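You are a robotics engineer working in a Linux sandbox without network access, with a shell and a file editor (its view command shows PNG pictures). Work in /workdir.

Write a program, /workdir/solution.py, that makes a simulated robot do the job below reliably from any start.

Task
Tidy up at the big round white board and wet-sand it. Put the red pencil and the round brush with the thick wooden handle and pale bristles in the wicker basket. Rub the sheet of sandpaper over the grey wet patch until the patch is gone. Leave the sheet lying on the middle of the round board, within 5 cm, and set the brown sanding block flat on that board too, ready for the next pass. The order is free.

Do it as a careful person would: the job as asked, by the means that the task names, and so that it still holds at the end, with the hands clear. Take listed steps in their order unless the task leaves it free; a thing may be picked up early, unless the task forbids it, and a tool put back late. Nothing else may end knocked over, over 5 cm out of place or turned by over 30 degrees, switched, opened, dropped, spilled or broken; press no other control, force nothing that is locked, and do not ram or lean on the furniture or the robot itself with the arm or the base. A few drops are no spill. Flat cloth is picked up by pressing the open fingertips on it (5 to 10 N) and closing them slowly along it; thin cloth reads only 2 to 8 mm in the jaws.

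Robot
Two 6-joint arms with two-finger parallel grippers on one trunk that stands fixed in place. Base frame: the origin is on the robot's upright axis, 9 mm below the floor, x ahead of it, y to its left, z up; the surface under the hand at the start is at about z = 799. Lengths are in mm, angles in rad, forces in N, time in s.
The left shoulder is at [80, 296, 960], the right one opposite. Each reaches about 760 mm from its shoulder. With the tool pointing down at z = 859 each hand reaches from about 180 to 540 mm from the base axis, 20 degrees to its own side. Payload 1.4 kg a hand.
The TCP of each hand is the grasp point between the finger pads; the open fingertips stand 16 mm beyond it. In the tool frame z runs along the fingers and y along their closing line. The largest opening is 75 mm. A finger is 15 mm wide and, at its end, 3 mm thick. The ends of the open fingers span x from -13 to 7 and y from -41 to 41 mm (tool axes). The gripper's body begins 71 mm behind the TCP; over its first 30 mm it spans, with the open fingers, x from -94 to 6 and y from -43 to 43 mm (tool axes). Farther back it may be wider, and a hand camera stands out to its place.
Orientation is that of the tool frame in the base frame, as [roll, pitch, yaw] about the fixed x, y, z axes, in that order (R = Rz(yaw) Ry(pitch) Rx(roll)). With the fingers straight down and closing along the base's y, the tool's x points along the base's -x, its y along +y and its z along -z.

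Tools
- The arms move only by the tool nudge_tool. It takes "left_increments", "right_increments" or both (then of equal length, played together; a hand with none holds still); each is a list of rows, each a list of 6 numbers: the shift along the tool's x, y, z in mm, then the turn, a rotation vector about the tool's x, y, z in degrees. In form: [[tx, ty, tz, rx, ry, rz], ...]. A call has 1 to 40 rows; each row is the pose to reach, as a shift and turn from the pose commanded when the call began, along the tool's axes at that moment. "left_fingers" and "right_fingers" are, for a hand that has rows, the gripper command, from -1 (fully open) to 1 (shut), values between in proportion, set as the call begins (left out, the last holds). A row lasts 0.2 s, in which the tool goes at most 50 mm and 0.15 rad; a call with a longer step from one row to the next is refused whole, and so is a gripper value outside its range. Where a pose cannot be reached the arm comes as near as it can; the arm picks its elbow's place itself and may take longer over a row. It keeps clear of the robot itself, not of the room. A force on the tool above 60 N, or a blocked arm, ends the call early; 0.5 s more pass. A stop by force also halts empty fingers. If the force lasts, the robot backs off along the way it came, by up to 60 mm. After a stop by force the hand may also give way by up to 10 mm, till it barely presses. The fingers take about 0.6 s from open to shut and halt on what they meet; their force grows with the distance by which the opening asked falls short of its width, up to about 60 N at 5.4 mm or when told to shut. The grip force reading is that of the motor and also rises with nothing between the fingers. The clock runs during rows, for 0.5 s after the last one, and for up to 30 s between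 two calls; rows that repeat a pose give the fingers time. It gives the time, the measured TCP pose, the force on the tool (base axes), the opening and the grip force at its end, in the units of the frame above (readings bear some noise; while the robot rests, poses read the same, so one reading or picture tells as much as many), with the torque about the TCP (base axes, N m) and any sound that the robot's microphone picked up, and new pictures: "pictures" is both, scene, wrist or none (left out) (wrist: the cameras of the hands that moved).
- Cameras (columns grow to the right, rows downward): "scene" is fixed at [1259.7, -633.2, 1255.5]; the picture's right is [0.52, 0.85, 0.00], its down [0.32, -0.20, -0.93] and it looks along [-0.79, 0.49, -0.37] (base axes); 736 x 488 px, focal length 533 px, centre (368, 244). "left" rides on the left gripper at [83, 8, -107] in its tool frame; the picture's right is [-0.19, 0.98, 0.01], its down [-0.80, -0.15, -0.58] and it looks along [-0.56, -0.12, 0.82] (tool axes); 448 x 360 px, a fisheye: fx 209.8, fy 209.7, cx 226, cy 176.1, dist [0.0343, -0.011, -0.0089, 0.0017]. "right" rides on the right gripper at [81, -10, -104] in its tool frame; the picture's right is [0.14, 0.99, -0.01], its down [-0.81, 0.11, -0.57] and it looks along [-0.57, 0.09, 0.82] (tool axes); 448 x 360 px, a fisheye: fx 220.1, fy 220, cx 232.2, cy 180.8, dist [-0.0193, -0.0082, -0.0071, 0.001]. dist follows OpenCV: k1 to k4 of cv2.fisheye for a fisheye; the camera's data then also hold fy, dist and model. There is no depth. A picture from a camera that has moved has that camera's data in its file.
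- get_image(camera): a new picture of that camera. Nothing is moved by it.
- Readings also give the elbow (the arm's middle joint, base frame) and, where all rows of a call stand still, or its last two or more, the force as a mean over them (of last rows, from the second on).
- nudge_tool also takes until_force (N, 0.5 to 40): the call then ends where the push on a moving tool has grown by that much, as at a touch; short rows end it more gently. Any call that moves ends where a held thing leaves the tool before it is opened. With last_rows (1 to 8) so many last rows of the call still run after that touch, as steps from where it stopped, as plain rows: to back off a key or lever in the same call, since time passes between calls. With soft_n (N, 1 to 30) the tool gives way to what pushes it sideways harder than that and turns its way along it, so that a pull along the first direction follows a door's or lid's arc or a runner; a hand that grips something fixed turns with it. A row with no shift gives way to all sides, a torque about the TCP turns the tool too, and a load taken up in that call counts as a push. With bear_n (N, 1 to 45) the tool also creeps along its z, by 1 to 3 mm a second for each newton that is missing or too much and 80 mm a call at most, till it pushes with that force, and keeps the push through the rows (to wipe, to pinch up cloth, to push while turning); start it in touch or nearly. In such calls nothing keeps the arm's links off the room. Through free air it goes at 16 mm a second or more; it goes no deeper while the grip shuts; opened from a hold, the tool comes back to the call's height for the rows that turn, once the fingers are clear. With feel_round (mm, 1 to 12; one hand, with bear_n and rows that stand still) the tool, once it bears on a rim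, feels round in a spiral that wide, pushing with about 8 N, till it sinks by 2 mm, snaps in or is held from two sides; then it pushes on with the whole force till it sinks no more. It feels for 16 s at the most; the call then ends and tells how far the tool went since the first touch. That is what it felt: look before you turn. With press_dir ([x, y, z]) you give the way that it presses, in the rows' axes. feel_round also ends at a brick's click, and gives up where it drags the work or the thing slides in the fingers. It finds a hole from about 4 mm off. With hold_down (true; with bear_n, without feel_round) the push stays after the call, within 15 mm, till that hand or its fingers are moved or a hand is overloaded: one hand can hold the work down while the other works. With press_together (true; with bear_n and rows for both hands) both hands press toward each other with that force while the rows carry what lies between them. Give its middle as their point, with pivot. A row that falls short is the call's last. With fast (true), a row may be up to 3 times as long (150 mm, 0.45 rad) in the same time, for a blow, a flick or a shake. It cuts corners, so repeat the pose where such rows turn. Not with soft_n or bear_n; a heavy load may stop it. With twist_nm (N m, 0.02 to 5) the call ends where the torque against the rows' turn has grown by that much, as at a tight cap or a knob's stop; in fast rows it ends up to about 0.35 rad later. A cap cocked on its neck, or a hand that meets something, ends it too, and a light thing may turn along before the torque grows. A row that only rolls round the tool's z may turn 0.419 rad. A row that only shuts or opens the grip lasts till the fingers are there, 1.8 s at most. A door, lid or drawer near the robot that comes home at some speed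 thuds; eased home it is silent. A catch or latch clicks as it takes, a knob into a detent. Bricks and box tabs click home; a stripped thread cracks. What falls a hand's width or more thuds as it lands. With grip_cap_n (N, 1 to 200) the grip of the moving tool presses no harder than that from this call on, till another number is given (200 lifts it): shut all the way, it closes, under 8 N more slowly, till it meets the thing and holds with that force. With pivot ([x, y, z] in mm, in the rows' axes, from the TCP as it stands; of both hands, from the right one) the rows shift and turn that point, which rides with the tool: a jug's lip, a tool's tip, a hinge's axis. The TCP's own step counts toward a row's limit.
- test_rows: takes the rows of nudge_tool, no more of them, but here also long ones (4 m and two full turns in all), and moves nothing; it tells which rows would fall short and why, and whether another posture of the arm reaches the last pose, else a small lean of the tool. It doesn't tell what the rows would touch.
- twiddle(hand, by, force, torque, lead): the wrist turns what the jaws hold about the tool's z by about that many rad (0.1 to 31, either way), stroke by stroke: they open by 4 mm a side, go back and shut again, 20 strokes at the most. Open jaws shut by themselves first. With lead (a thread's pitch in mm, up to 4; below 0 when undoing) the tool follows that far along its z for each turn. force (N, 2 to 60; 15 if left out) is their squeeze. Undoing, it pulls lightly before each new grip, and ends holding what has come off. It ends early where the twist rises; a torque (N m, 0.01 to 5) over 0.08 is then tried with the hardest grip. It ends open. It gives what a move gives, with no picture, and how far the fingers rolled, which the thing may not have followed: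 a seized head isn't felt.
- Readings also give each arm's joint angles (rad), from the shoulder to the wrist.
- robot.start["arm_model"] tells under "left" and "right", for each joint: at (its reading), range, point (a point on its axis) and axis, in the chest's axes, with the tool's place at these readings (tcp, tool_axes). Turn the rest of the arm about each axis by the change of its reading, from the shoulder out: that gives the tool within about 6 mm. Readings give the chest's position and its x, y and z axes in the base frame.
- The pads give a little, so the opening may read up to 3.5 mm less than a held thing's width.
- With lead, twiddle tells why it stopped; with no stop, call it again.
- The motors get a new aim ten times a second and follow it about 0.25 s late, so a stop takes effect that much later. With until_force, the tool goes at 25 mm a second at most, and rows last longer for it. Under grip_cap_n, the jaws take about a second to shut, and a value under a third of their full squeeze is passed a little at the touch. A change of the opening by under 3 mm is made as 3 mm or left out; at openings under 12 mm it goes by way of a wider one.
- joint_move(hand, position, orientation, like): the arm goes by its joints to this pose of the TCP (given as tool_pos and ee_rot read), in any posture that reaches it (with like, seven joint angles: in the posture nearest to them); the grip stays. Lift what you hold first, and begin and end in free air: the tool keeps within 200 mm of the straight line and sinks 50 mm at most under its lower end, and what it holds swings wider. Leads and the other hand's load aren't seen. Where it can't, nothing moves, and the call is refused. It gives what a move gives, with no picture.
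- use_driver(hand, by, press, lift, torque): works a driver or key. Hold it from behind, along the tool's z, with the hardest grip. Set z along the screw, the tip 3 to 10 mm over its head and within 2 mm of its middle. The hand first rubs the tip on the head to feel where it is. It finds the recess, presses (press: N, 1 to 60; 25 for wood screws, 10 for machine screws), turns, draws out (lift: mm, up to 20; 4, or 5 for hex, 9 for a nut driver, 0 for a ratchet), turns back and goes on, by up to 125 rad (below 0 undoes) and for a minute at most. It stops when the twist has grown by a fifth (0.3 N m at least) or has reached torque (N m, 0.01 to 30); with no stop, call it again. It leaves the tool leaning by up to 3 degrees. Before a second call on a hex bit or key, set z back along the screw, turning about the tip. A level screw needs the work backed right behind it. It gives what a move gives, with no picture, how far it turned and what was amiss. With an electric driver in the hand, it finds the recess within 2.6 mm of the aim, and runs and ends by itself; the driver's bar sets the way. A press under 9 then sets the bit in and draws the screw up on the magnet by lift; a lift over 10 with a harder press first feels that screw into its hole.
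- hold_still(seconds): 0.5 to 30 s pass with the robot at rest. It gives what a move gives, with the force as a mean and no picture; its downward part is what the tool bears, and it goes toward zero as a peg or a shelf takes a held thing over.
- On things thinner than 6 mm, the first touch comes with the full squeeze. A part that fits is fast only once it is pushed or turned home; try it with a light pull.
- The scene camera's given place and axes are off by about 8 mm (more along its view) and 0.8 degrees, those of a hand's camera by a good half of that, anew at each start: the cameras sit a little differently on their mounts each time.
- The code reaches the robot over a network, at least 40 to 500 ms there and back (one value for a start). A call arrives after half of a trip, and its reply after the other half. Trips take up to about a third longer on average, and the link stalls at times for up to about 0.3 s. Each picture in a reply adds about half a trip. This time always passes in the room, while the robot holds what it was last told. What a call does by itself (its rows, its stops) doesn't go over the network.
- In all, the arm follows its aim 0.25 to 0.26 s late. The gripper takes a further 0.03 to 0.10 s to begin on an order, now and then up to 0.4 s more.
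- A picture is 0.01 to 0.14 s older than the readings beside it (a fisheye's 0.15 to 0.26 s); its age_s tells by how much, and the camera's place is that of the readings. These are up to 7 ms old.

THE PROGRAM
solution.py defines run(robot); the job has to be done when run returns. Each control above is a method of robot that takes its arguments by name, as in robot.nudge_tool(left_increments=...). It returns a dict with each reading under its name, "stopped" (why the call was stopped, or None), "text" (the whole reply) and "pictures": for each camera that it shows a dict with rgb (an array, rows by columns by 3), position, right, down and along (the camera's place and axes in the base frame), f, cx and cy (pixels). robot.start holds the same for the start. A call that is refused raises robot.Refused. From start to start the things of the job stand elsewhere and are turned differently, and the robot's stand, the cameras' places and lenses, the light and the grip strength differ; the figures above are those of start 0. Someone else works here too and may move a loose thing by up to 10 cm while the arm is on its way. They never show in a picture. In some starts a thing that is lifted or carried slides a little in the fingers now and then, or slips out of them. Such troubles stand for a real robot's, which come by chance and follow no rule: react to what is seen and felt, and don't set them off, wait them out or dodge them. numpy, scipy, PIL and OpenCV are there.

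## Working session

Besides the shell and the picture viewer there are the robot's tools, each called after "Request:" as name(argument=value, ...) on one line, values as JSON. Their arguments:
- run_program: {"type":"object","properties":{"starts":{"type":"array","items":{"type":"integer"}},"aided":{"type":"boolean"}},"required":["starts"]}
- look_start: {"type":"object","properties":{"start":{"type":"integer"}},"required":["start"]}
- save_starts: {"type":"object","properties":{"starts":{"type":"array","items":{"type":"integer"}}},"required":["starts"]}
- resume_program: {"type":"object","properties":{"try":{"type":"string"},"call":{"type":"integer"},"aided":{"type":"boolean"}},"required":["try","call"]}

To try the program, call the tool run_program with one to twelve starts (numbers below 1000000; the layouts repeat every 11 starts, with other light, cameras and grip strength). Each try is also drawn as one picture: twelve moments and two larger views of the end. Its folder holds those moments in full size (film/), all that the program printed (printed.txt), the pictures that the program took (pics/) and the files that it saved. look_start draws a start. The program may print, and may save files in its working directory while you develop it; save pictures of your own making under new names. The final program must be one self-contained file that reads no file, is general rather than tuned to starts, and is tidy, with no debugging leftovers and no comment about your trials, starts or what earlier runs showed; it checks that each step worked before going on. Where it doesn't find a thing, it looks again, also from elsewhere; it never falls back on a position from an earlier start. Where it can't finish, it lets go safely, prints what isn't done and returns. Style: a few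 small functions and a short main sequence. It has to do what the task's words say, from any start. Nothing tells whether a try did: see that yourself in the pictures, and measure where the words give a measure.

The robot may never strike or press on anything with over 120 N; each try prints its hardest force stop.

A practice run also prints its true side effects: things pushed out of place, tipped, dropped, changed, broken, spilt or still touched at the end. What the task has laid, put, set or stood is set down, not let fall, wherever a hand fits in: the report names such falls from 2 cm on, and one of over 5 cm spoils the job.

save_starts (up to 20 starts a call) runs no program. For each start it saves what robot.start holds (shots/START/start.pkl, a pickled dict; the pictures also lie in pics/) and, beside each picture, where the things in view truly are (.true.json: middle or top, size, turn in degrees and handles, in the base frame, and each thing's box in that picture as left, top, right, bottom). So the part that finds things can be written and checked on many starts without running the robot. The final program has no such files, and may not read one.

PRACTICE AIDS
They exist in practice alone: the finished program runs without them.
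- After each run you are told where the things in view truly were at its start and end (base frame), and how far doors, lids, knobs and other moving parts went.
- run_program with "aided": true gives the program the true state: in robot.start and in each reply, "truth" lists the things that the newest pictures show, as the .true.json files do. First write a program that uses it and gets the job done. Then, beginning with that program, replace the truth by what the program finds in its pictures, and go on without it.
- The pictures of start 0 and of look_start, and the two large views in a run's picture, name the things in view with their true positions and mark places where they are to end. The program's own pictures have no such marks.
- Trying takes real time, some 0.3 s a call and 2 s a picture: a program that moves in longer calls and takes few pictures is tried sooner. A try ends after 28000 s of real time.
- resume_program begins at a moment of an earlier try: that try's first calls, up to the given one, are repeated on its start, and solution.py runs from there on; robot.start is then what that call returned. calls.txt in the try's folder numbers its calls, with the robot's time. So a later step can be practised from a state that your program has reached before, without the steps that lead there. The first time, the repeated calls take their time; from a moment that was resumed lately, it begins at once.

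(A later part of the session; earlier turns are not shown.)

```bash
cd /workdir; cat src/c_find.py src/d_plan.py
```

```text
# ---------------------------------------------------------------- finding things

Spot = namedtuple("Spot", "p yaw")
Disc = namedtuple("Disc", "p radius")

# Lowest and highest hue (degrees), strength and lightness, against the board's white.
RED = [5, 0.33, -2.4], [50, 2.0, -0.45]
WOOD = [40, 0.38, -1.5], [68, 1.1, -0.42]
STEEL = [-180, 0.0, -1.4], [180, 0.13, 0.2]
BRISTLE = [58, 0.18, -1.2], [86, 0.52, -0.1]
CORK = [56, 0.35, -0.85], [74, 0.72, -0.22]
PAPER = [55, 0.18, -1.1], [85, 0.55, -0.08]
WICKER = [25, 0.18, -2.6], [68, 1.0, -0.9]

# How each thing looks from above. level: height of its outline over the support; middle: height
# of its middle; inset: how far from the outline colours are compared; least: the poorest fit
# that counts; outline: one half of it, as runs of a colour along corners (length, width).
Look = namedtuple("Look", "level middle inset least outline")
LOOKS = {
    "basket": Look(86, 45, 5, 0.45, [(WICKER, 143 * heading(np.linspace(np.pi, 0, 41))[:, :2])]),
    "pencil": Look(4, 4, 4, 0.42, [(RED, [(-66, 4), (0, 4)]), (RED, [(0, 4), (66, 4)])]),
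    "brush": Look(19, 19, 6, 0.41, [(WOOD, [(-89, 0), (-84, 10), (-66, 16), (-45, 16)]),
                                    (WOOD, [(-45, 16), (-12, 12), (6, 16)]),
                                    (STEEL, [(11, 19), (37, 19)]),
                                    (BRISTLE, [(44, 19), (86, 18), (89, 0)])]),
    "block": Look(30, 15, 4, 0.40, [(CORK, [(-55, 0), (-55, 31), (0, 31)]),
                                    (CORK, [(0, 31), (55, 31), (55, 0)])]),
    "sheet": Look(0, 0, 5, 0.45, [(PAPER, [(-70, 0), (-70, 57), (0, 57)]),
                                  (PAPER, [(0, 57), (70, 57), (70, 0)])]),
}
CELL = 2.0


def top_view(bench, views, points, fill=1):
    """Redness, yellowness and lightness at a grid of points; NaN where no view shows them.
    The basket is left out, unless the grid is about it. Bright gaps under fill cells are closed."""
    total, weights, basket = 0, 0, bench.spots.get("basket")
    for view in views:
        clear, at, rays = view.clear.copy(), view.pixels(points), view.eye - points
        if basket and apart(points.mean((0, 1)), basket.p) > 1:
            foot, around = basket.p - UP * LOOKS["basket"].middle, heading(np.linspace(0, 6.3, 40))
            wall = np.concatenate([foot + around * (r + 13) + UP * (z + 12) for r, z in BASKET_WALL])
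            cv2.fillConvexPoly(clear, cv2.convexHull(view.pixels(wall).astype(np.int32)), 0)
        weight = sample(clear, at) * (rays[..., 2] / np.linalg.norm(rays, axis=-1)) ** 12
        total = total + weight[..., None] * sample(view.rgb / view.white, at)
        weights = weights + weight
    mosaic = blur(total, 0.6) / (blur(weights, 0.6)[..., None] + 1e-12)
    red, green, blue = np.log(ndimage.grey_opening(mosaic, (fill, fill, 1)) + 0.02).T
    colours = np.array([red - green, (red + green) / 2 - blue, green], np.float32).T
    return np.where(weights[..., None] > 1e-7, colours, np.float32(np.nan))


def likeness(colours, bounds):
    """From 0 to 1: how nearly the colours lie within these bounds."""
    redness, yellowness, lightness = np.moveaxis(colours, -1, 0)
    strength = np.hypot(redness, yellowness)
    shades = np.dstack([np.degrees(np.arctan2(yellowness, redness)), strength, lightness])
    amiss = (shades - np.clip(shades, *bounds)) * [1, 1, 0.5]
    amiss[..., 0] = np.radians(amiss[..., 0]) * strength
    return (1 / (1 + (amiss ** 2).sum(-1) / 0.04 ** 2)).astype(np.float32)


def probes(corners, inset):
    """Points just inside and just outside a run of an outline, as complex numbers."""
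    corners, pairs = np.array(corners) @ [1, 1j], []
    for a, b in zip(corners, corners[1:]):
        count = max(round(abs(b - a) / (2 * inset)), 1)
        for share in (np.arange(count) + 0.5) / count:
            pairs.append(a + (b - a) * (share + np.array([-1j, 1j]) * inset / abs(b - a)))
    return np.array(pairs, np.complex64).T


def contrast(name, step):
    """How much a step in colour speaks for the thing's edge."""
    if name == "pencil":
        return np.maximum(step[..., 0], 0)
    return np.sqrt(step ** 2 @ np.array([1, 1, 0.25], np.float32))


def fit(name, colours, runs, poses, unseen):
    """From 0 to 1: how well all runs show at each pose (x, y from the grid's middle, yaw).
    unseen: what a hidden part counts at each pose."""
    x, y, yaw, unseen = np.c_[poses, unseen].astype(np.float32).T[..., None]
    turned, product = np.exp(1j * yaw), 1
    for alike, pairs in runs:
        at = (pairs[:, None] * turned + (x + 1j * y)) * np.float32(1 / CELL)
        inner, outer = np.stack([at.real, at.imag], -1) + len(colours) // 2
        edge = contrast(name, sample(colours, inner) - sample(colours, outer))
        match = sample(alike, inner) * edge / (edge + 0.12)
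        product = product * np.where(np.isnan(match), unseen, match).mean(1)
    return product ** (1 / len(runs))


def search(bench, views, name, centre, reach, expected_yaw=None):
    """Where the thing lies within reach of centre, or None. Hidden parts have the benefit of the
    doubt under the basket's rim and, if the thing is expected at centre, there."""
    look, runs = LOOKS[name], []
    points = level_grid(centre, reach + 150, CELL)
    points[..., 2] = bench.support(points, name) + look.level
    colours = top_view(bench, views, points, fill=9 if name == "basket" else 1)
    for bounds, corners in look.outline:
        alike, pairs = likeness(colours, bounds), probes(corners, look.inset)
        runs += [(alike, pairs), (alike, pairs.conj())]
    step = np.array([5, 5, np.radians(7.5)])
    places = level_grid(0 * UP, reach, step[0])
    near_colour = ndimage.maximum_filter(np.nan_to_num(runs[0][0]), 15)
    hopeful = sample(near_colour, places / CELL + len(colours) // 2) > 0.5
    places = places[hopeful & (apart(places, 0) < reach) | (apart(places, 0) < 30)]
    yaws = np.arange({"basket": 1, "brush": 48}.get(name, 24)) * step[2]
    poses = (places + yaws[:, None, None] * UP).reshape(-1, 3)
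    for _ in range(5):
        stray, unseen = apart(poses, 0) / 12, np.full(len(poses), 0.15)
        if name in ITEMS and "basket" in bench.spots:
            unseen[apart(centre + poses, bench.spots["basket"].p) < 200] = 0.33
        if expected_yaw is not None:
            stray = np.hypot(apart(poses, 0), 60 * np.sin(poses[:, 2] - expected_yaw))
            unseen += (0.45 - unseen) * np.exp(-(stray / 30) ** 4)
        fits = np.concatenate([fit(name, colours, runs, poses[i:i + 4000], unseen[i:i + 4000])
                               for i in range(0, len(poses), 4000)])
        rank = fits * (1 - 0.003 * np.clip(stray, 10, 50))
        best, step = poses[np.argsort(-rank)[:120]], step / 2
        poses = (best[:, None] + np.c_[(*choices(*[[-1, 0, 1]] * 3),)] * step).reshape(-1, 3)
    p, yaw = centre + best[0] * [1, 1, 0], best[0, 2]
    p[2] = bench.support(p, name) + look.middle
    if name == "brush":  # seen aslant, the colours on its round back seem shifted along it
        slants = [(view.eye - p) / (view.eye - p)[2] for view in views]
        p += 13 * heading(yaw) * (min(slants, key=np.linalg.norm) @ heading(yaw))
    return Spot(p, yaw) if fits.max() > look.least else None


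def find_bottle(bench, views):
    """The tall blue-green bottle, which the hands have to keep clear of."""
    score = 1
    for height in (15, 115):
        points = level_grid(bench.board + UP * (height - BOARD_HEIGHT), 900, 5)
        score = score * (top_view(bench, views, points)[..., 0] < -0.25)
    score = blur(score.astype(np.float32), 4)
    return Spot(points.reshape(-1, 3)[score.argmax()], 0.0) if score.max() > 0.2 else None


def find_patch(bench, views, zone):
    """A disc round the grey wet marks in this zone of the board, or None if it is clean."""
    points = level_grid(zone.p, zone.radius + 40, 1)
    colours = top_view(bench, views, points)
    on_board = apart(points, bench.board) < BOARD_RADIUS - 10
    in_zone, unseen = on_board & (apart(points, zone.p) < zone.radius), np.isnan(colours[..., 0])
    if unseen[in_zone].mean() > 0.25:
        raise Trouble("the board is not in view")
    redness, yellowness, lightness = cv2.split(blur(np.nan_to_num(colours), 1.0))
    bare = ndimage.minimum_filter(on_board & ~unseen & (redness + yellowness < 0.16), 11)
    broad, fine = (ndimage.black_tophat(lightness, size) for size in (90, 24))
    wet = bare & in_zone & ((broad > 0.2) & (redness < -0.03) | (fine > 0.07))
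    blobs, count = ndimage.label(ndimage.binary_opening(wet))
    if not count:
        return None
    darkness = ndimage.sum(broad ** 2, blobs, np.arange(1, count + 1))
    middle = points[blobs == darkness.argmax() + 1].mean(0)
    marks = points[(blobs > 0) & (apart(points, middle) < 40)]
    (x, y), radius = cv2.minEnclosingCircle(marks[:, :2].astype(np.float32))
    return Disc(np.array([x, y, bench.board[2]]), radius)


# ---------------------------------------------------------------- planning

Grasp = namedtuple("Grasp", "cost p R pitch")
Load = namedtuple("Load", "name grasp centre")  # centre: the held thing's, in the tool frame


def hand_balls(gap):
    """Balls (x, y, z, radius in the tool frame) that cover the hand but for its fingertips."""
    finger = np.array([[-3, 3, -15, 9], [-28, 2, -22, 7], [-3, 8, -35, 10], [-5, 14, -54, 14],
                       [-45, 8, -52, 13], [-82, 4, -58, 12]]) + [0, gap / 2, 0, 0]
    half = np.r_[finger, [[-8, 29, -85, 16], [-44, 29, -85, 16], [-80, 29, -85, 16]]]
    camera_and_wrist = [[90, 0, -114, 27], [35, 0, -120, 10], [-44, 0, -125, 34], [-44, 0, -170, 58]]
    return np.r_[half, half * [1, -1, 1, 1], camera_and_wrist]


def load_balls(load):
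    item = ITEMS[load.name]
    spread = np.linspace(-1, 1, 7)[:, None] * (item.length - item.width) / 2
    axis = downward(0.0, load.grasp.pitch)[0]
    return np.c_[load.centre + spread * axis, np.full(7, item.width / 2)]


def to_segment(points, a, b):
    share = np.clip((points - a) @ (b - a) / ((b - a) @ (b - a)), 0, 1)
    return np.linalg.norm(points - a - share[..., None] * (b - a), axis=-1)


def clearance(bench, p, R, balls, but=None):
    """For each pose, the least gap between the balls and the known things."""
    points = p[..., None, :] + balls[:, :3] @ np.swapaxes(R, -1, -2)
    height = points[..., 2] - bench.table()

    def to_cylinder(centre, radius, top):
        return np.maximum(apart(points, centre) - radius, height - top)

    gaps = [height, to_cylinder(bench.board, BOARD_RADIUS, BOARD_HEIGHT)]
    for name, spot in bench.spots.items():
        if name == "basket":
            gaps.append(to_segment(np.stack([apart(points, spot.p), height], -1), *BASKET_WALL) - 8)
        elif name == "bottle":
            gaps.append(to_cylinder(spot.p, 45, 190))
        elif name in ITEMS and name != but:
            half = heading(spot.yaw) * (ITEMS[name].length - ITEMS[name].width) / 2
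            gaps.append(to_segment(points, spot.p - half, spot.p + half) - ITEMS[name].width / 2)
    return (np.min(gaps, 0) - balls[:, 3]).min(-1)


def awkwardness(bench, arm, p, R, name, gap):
    """Cost of poses: lean, nearness to other things and to the joints' ends."""
    room = clearance(bench, p, R, hand_balls(gap), but=name)
    spare = leeway(arm.exact(p, R))
    cost = (np.arccos(np.clip(-R[..., 2, 2], -1, 1)) / 0.35) ** 2
    cost += (np.maximum(18 - room, 0) / 8) ** 2 + (np.maximum(0.3 - spare, 0) / 0.15) ** 2
    return np.where((spare > 0.08) & (room > -15), cost, np.inf)


def choices(*ranges):
    return [values.ravel() for values in np.meshgrid(*ranges, indexing="ij")]


def plan_release(bench, arm, name, pitch, centre):
    """Cost and hand pose for setting down a thing held at this pitch, with its middle at centre
    in the tool frame: the block on a free part of the board, the others in the basket."""
    yaws = np.radians(np.arange(0, 360, 15))
    if name == "block":
        yaw, around, out = choices(yaws, yaws, [135, 150, 165])
        R = downward(yaw, pitch)
        goal = bench.board + heading(around) * out[:, None] + UP * ITEMS[name].height / 2
        room = block_room(bench, goal, yaw)
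        cost = np.where(room > 5, (np.maximum(35 - room, 0) / 10) ** 2, np.inf)
    else:
        yaw, roll, short = choices(yaws, np.radians(np.arange(-40, 41, 10)), [0, 15, 30])
        R = downward(yaw, pitch, roll)
        basket = bench.spot("basket").p
        goal = basket - heading(arm.bearing(basket)) * short[:, None]
        goal[:, 2] = bench.table() + 24 + ITEMS[name].height / 2
        cost = (short / 20) ** 2
    p = goal - R @ centre
    cost = cost + awkwardness(bench, arm, p, R, name, ITEMS[name].gap - 10)
    return cost.min(), p[cost.argmin()], R[cost.argmin()]


def block_room(bench, goal, yaw):
    """How far the block, lying there, keeps from the board's rim, its middle and other things."""
    item = ITEMS["block"]
    outline = np.c_[(*choices([-0.5, 0, 0.5], [-0.5, 0, 0.5], [0]),)] * [item.length, item.width, 0]
    outline = goal[..., None, :] + outline @ turn("Z", -yaw)
    from_middle = apart(outline, bench.board)
    room = np.minimum(BOARD_RADIUS - from_middle, from_middle - 85)
    for name, radius in (("sheet", 90), ("patch", 120), ("pencil", 90), ("brush", 90)):
        if name in bench.spots:
            room = np.minimum(room, apart(outline, bench.spots[name].p) - radius)
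    return room.min(-1)


def plan_grasp(bench, arm, name, like=None):
    """The handiest grasp from which the thing can also be set down; near to like, if given."""
    item, spot = ITEMS[name], bench.spot(name)
    flip, pitch, roll, slide = choices([0, np.pi], np.radians(np.arange(-20, 41, 5)),
                                       np.radians(np.arange(-item.roll, item.roll + 1, 5)),
                                       item.holds)
    R = downward(spot.yaw + flip, pitch, roll)
    hold = spot.p + heading(spot.yaw) * slide[:, None]
    tips = np.c_[(*choices([-10, 7], np.array([-0.5, 0.5]) * np.mean(item.jaws), [16]),)]
    lowest = (R[:, 2] @ tips.T).min(1)
    p = hold + R[..., 2] * ((item.tips - item.height / 2 - lowest) / R[:, 2, 2])[:, None]
    cost = awkwardness(bench, arm, p, R, name, item.gap)
    cost += (slide / 22) ** 2 + (np.degrees(roll) / (item.roll + 1)) ** 2
    if like is not None:
        cost += (Rotation.from_matrix(like.T @ R).magnitude() / 0.15).clip(0, 2) ** 2
    total = np.full(len(cost), np.inf)
    for i in np.argsort(cost)[:40]:
        if cost[i] < total.min():
            total[i] = cost[i] + plan_release(bench, arm, name, pitch[i], (spot.p - p[i]) @ R[i])[0]
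    best = total.argmin()
    return Grasp(total[best], p[best], R[best], pitch[best])


def travel(bench, arm, p, R, gap=None, pace=35.0):
    """Go to a pose in the air, rising on the way as far as is needed to pass over things."""
    here, attitude = forward(arm.base, arm.command + arm.offset)
    tips = [[-3, side * arm.opening() / 2, 8, 10] for side in (-1, 1)]
    balls = np.r_[hand_balls(max(arm.opening(), gap or 0)), tips]
    if arm.load:
        balls = np.r_[balls, load_balls(arm.load)]
    for level in np.arange(min(here[2], p[2]), max(here[2], p[2], bench.table() + 220) + 15, 15):
        ends = [arm.joints(np.r_[at[:2], max(at[2], level)], turned)
                for at, turned in ((here, attitude), (p, R))]
        if clearance(bench, *forward(arm.base, np.linspace(*ends, 30) + arm.offset), balls).min() > 25:
            break
    arm.follow([*ends, arm.joints(p, R)], pace, gap, rest=1)
```

```bash
cd /workdir; cat src/e_steps.py; cat src/z_dev.py
```

```text
# ---------------------------------------------------------------- looking round

class Bench:
    """The two arms and what is known of the things before them."""

    def __init__(self, robot):
        self.right, self.left = self.arms = Arm(robot, "right"), Arm(robot, "left")
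        self.board = self.first_board = None  # the middle of its top, now and at first
        self.wet_zone = None  # where the patch was first seen, from the board's middle
        self.spots, self.done, self.surveys, self.rubs = {}, set(), 0, 0

    def table(self):
        return self.board[2] - BOARD_HEIGHT

    def support(self, points, name):
        """Height of what the thing would rest on at these points."""
        if name == "basket":
            return self.table()
        in_basket = "basket" in self.spots and apart(points, self.spots["basket"].p) < 100
        on_board = apart(points, self.board) < BOARD_RADIUS
        return self.table() + BOARD_HEIGHT * on_board + BASKET_FLOOR * in_basket

    def spot(self, name):
        if name not in self.spots:
            raise Trouble(f"the {name} was not found")
        return self.spots[name]

    def note(self, name, spot):
        self.spots.pop(name, None)
        if spot:
            self.spots[name] = spot

    def tick(self, name, is_done):
        self.done = self.done | {name} if is_done else self.done - {name}


def aloft(arm, bearing, out, pitch):
    """Joint angles that hold the hand high over everything on the table."""
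    p = arm.base * [1, 1, 0] + heading(bearing) * out + UP * (TABLE_GUESS + 250)
    return arm.joints(p, downward(bearing, pitch))


def rise(arm, height=TABLE_GUESS + 230):
    """Lift the hand straight up, drawing it in where the arm is too short for that."""
    p, R = forward(arm.base, arm.command + arm.offset)
    if p[2] < height:
        inward = -heading(arm.bearing(p)) * (apart(p, arm.base) > 480) * 0.5
        lifts = np.linspace(0, height - p[2], 7)[1:]
        arm.follow([arm.joints(p + UP * lift + inward * max(lift - 60, 0), R) for lift in lifts])


def park(arm):
    resting = aloft(arm, np.sign(arm.base[1]) * 0.5, 260, 0.2)
    if abs(arm.command - resting).max() > 0.2:
        rise(arm)
        arm.follow([resting])


def sweep(arm, count):
    """Pictures from high up of all that the arm can reach; from other places for each count."""
    stops = [(42, 370, 18), (15, 280, 10)]
    if arm.side == "right":
        stops = [(-50, 330, 14), (-15, 300, 10), (15, 250, 5), (25, 420, 24), (55, 280, 10)]
    change = [(0, 0, 0), (-14, 60, 8), (7, -30, -4)][count % 3]
    for inward, out, pitch in np.add(stops, change):
        bearing = -np.sign(arm.base[1]) * np.radians(inward)
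        arm.follow([aloft(arm, bearing, out, np.radians(pitch))], gap=75)
        yield arm.snap()


def survey(bench):
    """Look over the table, calibrate both arms on the board and take stock of the things."""
    views = {}
    for arm, other in ((bench.left, bench.right), (bench.right, bench.left)):
        park(other)
        rise(arm)
        views[arm] = list(sweep(arm, bench.surveys))
    bench.surveys += 1
    bench.board = rough_board(views[bench.right])
    for arm, board_doubt in ((bench.right, 100), (bench.left, 0.1)):
        error = lens_error(views[arm])
        arm.lens_shift = arm.lens_shift + error
        for view in views[arm]:
            view.lens = view.lens + error
        arm.offset, bench.board = fit_rim(views[arm], bench.board, np.zeros(6),
                                          (0.04, 10, board_doubt), (30, 20, 12, 8, 5))
        arm.usual_offset = arm.offset
        for view in views[arm]:
            view.white = arm.white = board_white(view, bench.board, arm.white)
    if bench.first_board is None:
        bench.first_board = bench.board
    take_stock(bench, views[bench.right] + views[bench.left])


def take_stock(bench, views):
    """Find all things anew and see which chores are done."""
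    bench.spots = {}
    for name in ("basket", "sheet", "block", "pencil", "brush"):
        if name in STOWED and (name in bench.done or in_basket(bench, views, name)):
            bench.done.add(name)
        else:
            bench.note(name, search(bench, views, name, bench.board, 700))
    bench.note("bottle", find_bottle(bench, views))
    check_board(bench)
    check_patch(bench, views)


def in_basket(bench, views, name):
    return "basket" in bench.spots and bool(search(bench, views, name, bench.spots["basket"].p, 70))


def check_board(bench):
    sheet, block = bench.spots.get("sheet"), bench.spots.get("block")
    bench.tick("sheet", sheet and apart(sheet.p, bench.board) < 25)
    bench.tick("block", block and block_room(bench, block.p, block.yaw) > -5)


def check_patch(bench, views):
    """Note what is left of the patch. It counts as gone only if it was seen before."""
    zone = bench.wet_zone or Disc(np.zeros(3), BOARD_RADIUS)
    patch = find_patch(bench, views, Disc(bench.board + zone.p, zone.radius))
    if patch and patch.radius > 12 and not bench.wet_zone:
        bench.wet_zone = Disc(patch.p - bench.board, patch.radius + 12)
    bench.note("patch", bench.wet_zone and patch)
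    bench.tick("patch", bench.wet_zone and not patch)


def look(bench, arm, board_may_slide=False):
    """A new picture, placed by the board's rim."""
    view = arm.snap()
    if board_may_slide:
        arm.offset, bench.board = fit_rim([view], bench.board, arm.usual_offset,
                                          (0.01, 3, [15, 15, 0.01]), (40, 24, 12, 6, 4))
    else:
        arm.offset, _ = fit_rim([view], bench.board, arm.usual_offset, (0.01, 3, 0.1), (12, 6, 4))
    view.white = arm.white = board_white(view, bench.board, arm.white)
    return view


def refind(bench, view, name):
    """Find the thing again near where it was. Tells how far it is from there."""
    before = bench.spot(name)
    bench.note(name, search(bench, [view], name, before.p, 140, before.yaw))
    return apart(before.p, bench.spot(name).p)


def look_down_on(bench, arm, p):
    """A picture of this place on the board from two hands' widths above it."""
    bearing = arm.bearing(p)
    out = np.clip(apart(p, arm.base) - 100, 200, 430)
    over = np.r_[(arm.base + heading(bearing) * out)[:2], bench.board[2] + 150]
    travel(bench, arm, over, downward(bearing, 0.25))
    return look(bench, arm, board_may_slide=True)


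# ---------------------------------------------------------------- carrying

def holding(arm):
    narrowest, widest = ITEMS[arm.load.name].jaws
    return narrowest < arm.opening() < widest


def home_in(bench, arm, name):
    """Come down over the thing, looking and planning anew, till it lies where the hand aims."""
    item, grasp, near = ITEMS[name], plan_grasp(bench, arm, name), False
    for _ in range(8):
        if not np.isfinite(grasp.cost):
            raise Trouble(f"no way to grasp the {name}")
        if near:
            arm.follow([arm.joints(grasp.p + UP * (item.height - item.tips + 22), grasp.R)], 15)
        else:
            travel(bench, arm, grasp.p + UP * 70 - grasp.R[:, 2] * 60, grasp.R, gap=item.gap)
        refind(bench, look(bench, arm), name)
        aimed, grasp = grasp, plan_grasp(bench, arm, name, like=grasp.R)
        along, across, _ = abs((grasp.p - aimed.p) @ aimed.R)
        turned = Rotation.from_matrix(aimed.R.T @ grasp.R).magnitude()
        if near and along < 45 and across < 12 and turned < 0.2 and np.isfinite(grasp.cost):
            return grasp
        near = along < 60 and across < 30 and turned < 0.4
    raise Trouble(f"could not line up with the {name}")


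def pick(bench, arm, name):
    item, grasp = ITEMS[name], home_in(bench, arm, name)
    lower_tip = abs(grasp.R[2, 1]) * (item.gap - np.mean(item.jaws)) / 2
    above = item.height - item.tips + lower_tip + 12
    arm.settle(grasp.p + UP * above, grasp.R, (item.gap - item.width) / 6)
    below = 0 if item.tips else 20
    if arm.sink(grasp.p - UP * below, grasp.R) - below > 23 - item.tips + lower_tip:
        raise Trouble(f"the fingers did not get down beside the {name}")
    arm.grip(0)
    p, R = arm.pose()
    arm.load = Load(name, grasp, (bench.spots.pop(name).p - p) @ R * [1, 0, 1])
    if not holding(arm):
        let_go(arm)
        raise Trouble(f"the fingers missed the {name}")
    arm.follow([arm.joints(grasp.p + UP * 45, grasp.R)], pace=12)
    if not holding(arm):
        raise Trouble(f"the {name} did not come up with the fingers")


def deliver(bench, arm):
    """Carry the load over its place, look whether that is still the place, and set it down."""
    name, grasp, centre = arm.load
    guide, height = ("basket", 105) if name in STOWED else ("sheet", 50)
    moved = np.inf
    for _ in range(5):
        cost, p, R = plan_release(bench, arm, name, grasp.pitch, centre)
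        if not np.isfinite(cost):
            break
        if moved < 20:
            return set_down(arm, p, R, height)
        travel(bench, arm, p + UP * height, R, pace=25)
        moved = refind(bench, look(bench, arm), guide) if guide in bench.spots else 0
    raise Trouble(f"no place to set the {name} down")


def set_down(arm, p, R, height):
    """Lower the load from this height over p till it rests, and let go. Tells where it lies."""
    arm.follow([arm.joints(p + UP * lift, R) for lift in (height, 45, 25)], pace=12)
    arm.sink(p - UP * 35, R, give=7)
    if not holding(arm):
        raise Trouble(f"the {arm.load.name} slipped out of the fingers")
    spot = Spot(p + R @ arm.load.centre, np.arctan2(-R[0, 1], R[1, 1]))
    let_go(arm)
    return spot


def let_go(arm):
    arm.follow([arm.pushing(arm.read(), -UP)], pace=10)
    arm.grip(arm.opening() + 16)
    arm.load = None
    p, R = forward(arm.base, arm.command + arm.offset)
    arm.follow([arm.joints(p + UP * 40, R)], pace=10)
    rise(arm, p[2] + 120)


def clear_hands(bench):
    """Put back what is still held, and lift both hands."""
    for arm in bench.arms:
        if arm.load and holding(arm):
            grasp = arm.load.grasp
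            travel(bench, arm, grasp.p + UP * 50, grasp.R, pace=25)
            set_down(arm, grasp.p, grasp.R, 50)
        arm.load = None
        rise(arm)


def carry(bench, name):
    """Bring a thing to its place with the handier arm, and see that it lies there."""
    arm, other = sorted(bench.arms, key=lambda arm: plan_grasp(bench, arm, name).cost
                        + 3 * (arm is bench.left))
    park(other)
    pick(bench, arm, name)
    spot = deliver(bench, arm)
    if name in STOWED:
        bench.tick(name, in_basket(bench, [look(bench, arm)], name))
    else:
        bench.note(name, spot)
        refind(bench, look(bench, arm), name)
        check_board(bench)


# ---------------------------------------------------------------- sanding

LEAN = 0.22  # of the fingers, so that one edge of their tips bites on the sheet
FRICTION = 0.7  # of the sheet on the board
MOST_RUBS = 4  # more might wear through the paint


def press_on_sheet(bench, arm):
    """Set the shut fingertips on the middle of the sheet."""
    height = 130
    for _ in range(6):
        p = bench.spot("sheet").p
        R = forward(arm.base, arm.joints(p, downward(arm.bearing(p), LEAN), 0.15) + arm.offset)[1]
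        if height < 0:
            arm.settle(p + UP * 32, R, 5)
            if arm.sink(p - UP * 10, R) > 45:
                break
            return
        travel(bench, arm, p + UP * height, R, gap=0)
        if refind(bench, look(bench, arm), "sheet") < 20:
            height -= 80
    raise Trouble("the fingers did not get on the sheet")


def drag(arm, corners, press):
    """Slide the pressed fingertips along these corners, making up for the joints' give."""
    def pressing(p, way):
        q = arm.joints(p, downward(arm.bearing(p), LEAN), 0.12)
        return arm.pushing(q, press * (FRICTION * way - UP))

    at, path = arm.pose()[0], []
    for corner in corners:
        to = np.r_[corner[:2], at[2]]
        way = (to - at) / max(apart(to, at), 1)
        path += [pressing(p, way) for p in np.linspace(at, to, int(apart(to, at) / 15) + 2)]
        at = to
    arm.follow(path + [pressing(at, 0)], pace=18)


def slide_sheet(bench, arm, legs):
    """Drag the sheet along these legs, each a list of corners, and look after each. Fingers that
    have slid on the sheet are set on it anew; if the board has come along, they press less."""
    board, centred = bench.board, False
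    for corners in legs:
        if not centred:
            rise(arm, bench.board[2] + 70)
            press_on_sheet(bench, arm)
        press = np.interp(apart(bench.board, bench.first_board), [10, 28], [4.0, 2.5])
        drag(arm, corners + bench.board - board, press)
        view, yaw = look(bench, arm, board_may_slide=True), bench.spot("sheet").yaw
        under_fingers = np.r_[view.p[:2], bench.board[2]]
        sheet = search(bench, [view], "sheet", under_fingers, 140, yaw)
        centred = sheet and apart(sheet.p, under_fingers) < 20
        bench.note("sheet", sheet or Spot(under_fingers, yaw))
    rise(arm, bench.board[2] + 70)


def straight(start, end):
    """Short legs from start to end."""
    return list(np.linspace(start, end, int(apart(start, end) / 55) + 2)[1:, None])


def strokes(patch, yaw):
    """Legs of close back-and-forth strokes over the patch, across yaw and then along it."""
    radius, corners = max(patch.radius + 8, 22), []
    for i, across in enumerate(np.arange(4 - radius, radius, 8)):
        half = np.sqrt(radius ** 2 - across ** 2) * (-1) ** i
        corners += [[-half, across, 0], [half, across, 0]]
    corners = patch.p + np.concatenate(corners @ turn("Z", [-yaw - np.pi / 2, -yaw]))
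    return np.split(corners, range(8, len(corners), 8))


def work_sheet(bench, name):
    """Rub the sheet over what is left of the patch, if that is the chore, and leave it on the
    board's middle; again and again till the chore is seen to be done."""
    arm = bench.right
    park(bench.left)
    for _ in range(3):
        at, legs = bench.spot("sheet").p, []
        if name == "patch":
            patch, bench.rubs = bench.spot("patch"), bench.rubs + 1
            if bench.rubs > MOST_RUBS:
                raise Trouble("the patch does not come off")
            at, legs = patch.p, straight(at, patch.p) + strokes(patch, arm.bearing(patch.p))
        slide_sheet(bench, arm, legs + straight(at, bench.board))
        view = look_down_on(bench, arm, bench.board + (bench.wet_zone.p / 2 if bench.wet_zone else 0))
        refind(bench, view, "sheet")
        check_board(bench)
        check_patch(bench, [view])
        if name in bench.done:
            return


# ---------------------------------------------------------------- the job

CHORES = {
    "pencil": (carry, "put the pencil in the basket"),
    "brush": (carry, "put the round brush in the basket"),
    "patch": (work_sheet, "sand the wet patch away"),
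    "sheet": (work_sheet, "leave the sheet on the middle of the board"),
    "block": (carry, "set the sanding block on the board"),
}


def do_chores(bench, tries):
    """Do the open chores that are still worth a try. Tells whether there were any."""
    before = sum(tries.values())
    for name, (chore, wording) in CHORES.items():
        if name not in bench.done and tries[name] < 4:
            tries[name] += 1
            bench.spot(name)
            chore(bench, name)
            if name not in bench.done:
                raise Trouble(f"not seen to be done: {wording}")
    return sum(tries.values()) > before


def run(robot):
    bench, tries = Bench(robot), dict.fromkeys(CHORES, 0)
    for _ in range(16):
        try:
            clear_hands(bench)
            survey(bench)
            if not do_chores(bench, tries):
                break
        except Trouble as trouble:
            print("Looking again:", trouble)
    else:
        with suppress(Trouble):
            clear_hands(bench)
    for name, (_, wording) in CHORES.items():
        print("Done:" if name in bench.done else "NOT done:", wording)


# ======== development hooks
import pickle, sys, time, traceback
np.set_printoptions(precision=1, suppress=True, linewidth=200)
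_OUT = open('out.txt', 'w'); _LOG = []; _TR = {}; _B = []
def say(*a): print(*a, file=_OUT, flush=True)
def _who(n=2): return '/'.join(f.name for f in traceback.extract_stack()[:-n] if f.filename.endswith('solution.py') and f.name[0] != '_' and f.name not in ('run', 'follow', '<lambda>'))
_send = Arm.send
def _send2(s, rows, gap=None, **o):
    try: _send(s, rows, gap, **o)
    finally:
        r = s.reply
        for t in r.get('truth', []) or []: _TR[t['name']] = dict(t, t=r['t'])
        p, R = forward(s.base, s.read()); c, C = forward(s.base, rows[-1])
        extra = [x for x in r['text'].split('\n') if not x.startswith(('left_', 'right_', 'chest', 't:')) and 'allow a turn' not in x and 'pic' not in x]
        say(' ', s.side[0], _who(), 't%.0f' % r['t'], s.pose()[0], 'e', p - c, 'F', r[s.side + '_contact_force'], 'w', s.opening(), extra or '')
Arm.send = _send2
_snap = Arm.snap
def _snap2(s):
    v = _snap(s); v.n = len(_LOG)
    _LOG.append(dict(reply=s.reply, side=s.side, tag=_who(), TR=dict(_TR), view=v, usual=s.usual_offset, spots={k: tuple(x) for k, x in _B[0].spots.items()}))
    return v
Arm.snap = _snap2
_init = Bench.__init__
def _init2(s, robot):
    _init(s, robot); _B.append(s)
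    for t in robot.start.get('truth', []) or []: _TR[t['name']] = dict(t, t=0)
Bench.__init__ = _init2
def _wrap(name, show):
    f = globals()[name]
    def _g(*a, **k):
        try: r = f(*a, **k)
        except Trouble as e:
            say('#', name, 'TROUBLE', e); raise
        say('#', name, show(r, *a)); return r
    globals()[name] = _g
_wrap('fit_rim', lambda r, v, b, o, *a: f'v{v[0].n} {np.degrees(r[0])} {r[1]} shift {v[0].p - forward(v[0].base, v[0].q + o)[0]}')
_fit = fit; _FM = [0]
def fit(*a):
    r = _fit(*a); _FM[0] = r.max(); return r
_wrap('search', lambda r, b, v, n, c, reach, *a: f'{n} v{v[0].n} reach {reach} fit {_FM[0]:.2f} ' + (f'{r.p} {np.degrees(r.yaw):.0f} from centre {(r.p - c)[:2]}' if r else 'NONE'))
_wrap('find_patch', lambda r, *a: r)
_wrap('find_bottle', lambda r, *a: r)
_bw = board_white
def board_white(v, b, o):
    v.board = b; return _bw(v, b, o)
_wrap('lens_error', lambda r, *a: r)
_wrap('rough_board', lambda r, *a: r)
_wrap('home_in', lambda r, b, a, n: f'{n} {a.side} cost {r.cost:.1f} {r.p} zaxis {r.R[:, 2] * 57} pitch {r.pitch * 57.3:.0f}')
_run = run
def run(robot):
    t0 = time.process_time()
    try: _run(robot)
    except Exception as e: say(traceback.format_exc()); print('CRASH', repr(e))
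    finally:
        for l in _LOG:
            v = l.pop('view'); l['pose'] = (v.p, v.R, v.lens); l['board'] = getattr(v, 'board', _B[0].board)
        say('# cpu', time.process_time() - t0)
        pickle.dump(dict(start={k: v for k, v in robot.start.items() if k != 'pictures'}, views=_LOG), open('log.pkl', 'wb'))
```

```bash
cd /workdir; cat reg.py; cat dev.py; cat t10.py; cat t6.py; cat ed.py build.sh; ls runs
```

```text
exec(open('dev.py').read())
from multiprocessing import Pool
_fit=fit; ST={'ex':None,'m':0}
def fit(name,colours,runs,poses,unseen):
    r=_fit(name,colours,runs,poses,unseen)
    if ST['ex'] is not None: r=r*(apart(poses,ST['ex'])>110)
    i=r.argmax(); ST['m']=r[i]; ST['p']=poses[i]; return r
def both(b,vs,name,c,reach,yaw=None):
    ST['ex']=None; s=search(b,vs,name,c,reach,yaw); m=ST['m']; p=c+ST['p']*[1,1,0]; neg=m; pn=p
    if s and reach>200: ST['ex']=s.p-c; search(b,vs,name,c,reach); neg=ST['m']; pn=c+ST['p']*[1,1,0]; ST['ex']=None
    return s is not None,float(m),p[:2].round(),float(neg),pn[:2].round()
def one(k):
    V=loadrun(k); out=[]; i=0; seen=set()
    while i<len(V):
        if 'survey' not in V[i].tag: i+=1; continue
        vs=V[i+2:i+7]+V[i:i+2]; b=benchof(vs[0]); n=i; i+=7
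        if len(seen)>=4 and i<len(V): continue
        seen.add(n); b.note('basket',search(b,vs,'basket',b.board,700))
        for name in NAMES:
            out.append((k,n,name,'all')+both(b,vs,name,b.board,700))
            if name in STOWED: out.append((k,n,name,'in')+both(b,vs,name,b.spots['basket'].p,70))
    return out
NAMES=sys.argv[1].split(',')
K=[d[5:8]+'_'+d.split('start')[1] for r in sys.argv[2:] for d in sorted(glob.glob('runs/%03d_start*'%int(r)))]
A=sum(Pool(2).map(one,K,1),[]); pickle.dump(A,open('my/reg.pkl','wb'))
for name in NAMES:
    for w in('all','in'):
        a=[x for x in A if x[2:4]==(name,w)]
        if not a: continue
        print(name,w,len(a),'found',sum(x[4] for x in a))
        print('  lowest found',['%s:%d %.2f %s'%(x[0],x[1],x[5],x[6]) for x in sorted([x for x in a if x[4]],key=lambda x:x[5])[:6]])
        print('  highest other',['%s:%d %.2f %s'%(x[0],x[1],x[7],x[8]) for x in sorted([x for x in a if w=='all' or not x[4]],key=lambda x:-x[7])[:6]])
import glob,pickle,sys,time
exec(''.join(open(f).read() for f in sorted(glob.glob('/workdir/src/[a-e]_*.py'))))
from mont import mont
np.set_printoptions(precision=1,suppress=True,linewidth=200)
class Rb: pass
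N={'pencil':'pencil','brush':'round wax brush','block':'sanding block','basket':'wicker basket','bottle':'spray bottle','sheet':'220-grit sandpaper'}
def rundir(k): return glob.glob('/workdir/runs/%03d_start%s'%(int(str(k).split('_')[0]),(str(k)+'_*').split('_')[1]))[0]
def loadrun(k,placed=True):
    L=pickle.load(open(rundir(k)+'/log.pkl','rb')); rb=Rb(); rb.start=L['start']; V=[]
    for i,l in enumerate(L['views']):
        a=Arm(rb,l['side']); a.reply=l['reply']; pic=l['reply']['pictures'][l['side']]
        p,R=forward(a.base,a.read()); a.lens_shift=l['pose'][2]-(pic['position']-p)@R
        v=View(a,pic)
        if placed: v.p,v.R=l['pose'][:2]; v.eye=v.p+v.R@v.lens
        v.l=l; v.n=i; v.tag=l['tag']; v.side=l['side']; v.arm=a; V.append(v)
    return V
def rimpic(v,board=None):
    im=v.rgb[:,:,::-1].astype('uint8').copy(); board=v.l['board'] if board is None else board
    for u in v.pixels(board+BOARD_RADIUS*heading(np.linspace(0,6.28,80))): cv2.circle(im,tuple(int(round(x)) for x in u),1,(0,255,0),-1)
    im[cv2.Canny((v.clear*255).astype('uint8'),50,100)>0]=(255,100,0)
    cv2.putText(im,f"{v.n} {v.tag[-26:-5]}",(3,14),0,.5,(0,255,0),1); return im
_lr=loadrun
def loadrun(k):
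    V=_lr(k); W={'left':np.full(3,220.),'right':np.full(3,220.)}
    for v in V: v.white=W[v.side]=board_white(v,v.l['board'],W[v.side])
    return V
def benchof(v):
    b=Bench.__new__(Bench); b.board=v.l['board']; b.spots={}; return b
def outl(name,s):
    c=np.concatenate([np.array(c,float) for _,c in LOOKS[name].outline]); c=np.r_[c,c[::-1]*[1,-1]]
    return s.p+np.c_[c,np.full(len(c),LOOKS[name].level-LOOKS[name].middle)]@turn('Z',-s.yaw)
def drawn(v,spots):
    im=v.rgb[:,:,::-1].astype('uint8').copy()
    for n,s in spots.items():
        if n in LOOKS:
            o=outl(n,Spot(*s)); o=np.concatenate([np.linspace(a,b,int(np.linalg.norm(a-b)/8)+2) for a,b in zip(o,np.roll(o,-1,0))])
            for u in v.pixels(o).round().astype(int): cv2.circle(im,(int(u[0]),int(u[1])),0,(0,255,0),-1)
    cv2.putText(im,f"{v.n} {v.tag[-26:-5]}",(3,14),0,.5,(0,255,0),1); return im
RUNS=['8_0','8_1','8_2','8_5','9_10','9_11','9_12','9_16','9_3','9_6']
exec(open('dev.py').read())
from multiprocessing import Pool
def mk(k):
    V=loadrun(k); L=pickle.load(open(rundir(k)+'/log.pkl','rb')); rb=Rb(); rb.start=L['start']; b=Bench(rb); b.board=V[7].l['board']
    b.spots={n:(Disc if n=='patch' else Spot)(*s) for n,s in V[7].l['spots'].items()}
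    b.right.offset=V[7].l['usual']; return b
def moved(b,name,rng):
    s=b.spots[name]; it=ITEMS[name]
    while 1:
        p=s.p+heading(rng.uniform(0,6.28))*rng.uniform(50,100); yaw=s.yaw
        pts=p+np.c_[(*choices(np.linspace(-.5,.5,9),[-.5,.5],[0]),)]*[it.length,it.width,0]@turn('Z',-yaw)
        d=apart(pts,b.board)
        if name=='pencil':
            if apart(p,b.board)>215: continue
        elif d.min()<230: continue
        if apart(pts,b.spots['basket'].p).min()<112 or apart(pts,b.spots['bottle'].p).min()<32: continue
        return Spot(p,yaw)
def one(k):
    b=mk(k); rng=np.random.default_rng(abs(hash(k))%1000); S=dict(b.spots); out=[]
    for name in ITEMS:
        for i in range(12):
            b.spots=dict(S)
            if name!='pencil': b.spots.pop('pencil')
            if name=='block': b.spots.pop('brush'); b.spots.pop('patch'); b.spots['sheet']=Spot(b.board,0)
            if i: b.spots[name]=moved(b,name,rng)
            g=min([plan_grasp(b,a,name) for a in b.arms],key=lambda g:g.cost)
            room=clearance(b,g.p,g.R,hand_balls(ITEMS[name].gap),but=name)
            up=min(clearance(b,g.p+UP*h,g.R,np.r_[hand_balls(ITEMS[name].gap),[[-3,s*(ITEMS[name].gap/2+1),10,6] for s in(-1,1)]],but=name) for h in (30,45,60,80))
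            out.append((list(ITEMS).index(name),i,g.cost,room,up,apart(b.spots[name].p,b.spots['basket'].p),apart(b.spots[name].p,b.spots['bottle'].p),*b.spots[name].p[:2]))
    return out
if __name__=='__main__':
    K=['18_22','18_100','18_101','18_102','18_103','18_104','18_105','18_106','11_30','11_31','10_10']
    A=np.array(sum(Pool(6).map(one,K),[])); np.save('my/mc.npy',A)
    for j,n in enumerate(ITEMS):
        a=A[(A[:,0]==j)&(A[:,1]==0)]; print(n,'unmoved cost',a[:,2],'room',a[:,3].round(),'up',a[:,4].round())
        a=A[(A[:,0]==j)&(A[:,1]>0)]; f=np.isfinite(a[:,2]); print(n,'moved',len(a),'inf',(~f).sum(),'room<0',(f&(a[:,3]<0)).sum(),'room<8',(f&(a[:,3]<8)).sum(),'up<0',(f&(a[:,4]<0)).sum())
        print(a[~f|(a[:,3]<0)|(a[:,4]<0)][::3,2:].round())
exec(open('dev.py').read())
ims=[]
for a in sys.argv[1:]:
    k,ns=a.split(':'); V=loadrun(k)
    for i in map(int,ns.split(',')): ims.append(drawn(V[i],V[min(i+1,len(V)-1)].l['spots']))
cv2.imwrite('my/a.png',mont(ims,3))
import glob
def sub(a,b,n=1):
    hits=[f for f in sorted(glob.glob('/workdir/src/*.py')) if a in open(f).read()]
    assert len(hits)==1,(hits,a[:60])
    s=open(hits[0]).read(); assert s.count(a)==n,(s.count(a),a[:60]); open(hits[0],'w').write(s.replace(a,b))
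def between(a,b,new):
    hits=[f for f in sorted(glob.glob('/workdir/src/[a-e]*.py')) if a in open(f).read()]
    assert len(hits)==1,(hits,a)
    s=open(hits[0]).read(); i=s.index(a); j=s.index(b,i+len(a)) if b else len(s); open(hits[0],'w').write(s[:i]+new+s[j:])
#!/bin/bash
# build.sh [dev|aided|final]
cd /workdir; cat src/[a-e]_*.py > solution.py
[ "$1" = aided ] && cat src/y_aided.py >> solution.py
[ "$1" != final ] && cat src/z_dev.py >> solution.py
python3 -m py_compile solution.py; wc -l solution.py
002_start0
003_start0
004_start4
005_start4
006_start4
007_start2
008_start0
008_start1
008_start2
008_start5
009_start10
009_start11
009_start12
009_start16
009_start3
009_start6
010_start1
010_start10
010_start7
011_start22
011_start24
011_start25
011_start26
011_start27
011_start28
011_start29
011_start30
011_start31
012_start22
013_start22
013_start24
013_start31
014_start22
014_start31
015_start22
016_start22
016_start24
016_start31
017_start22
017_start24
017_start31
018_start100
018_start101
018_start102
018_start103
018_start104
018_start105
018_start106
018_start22
```

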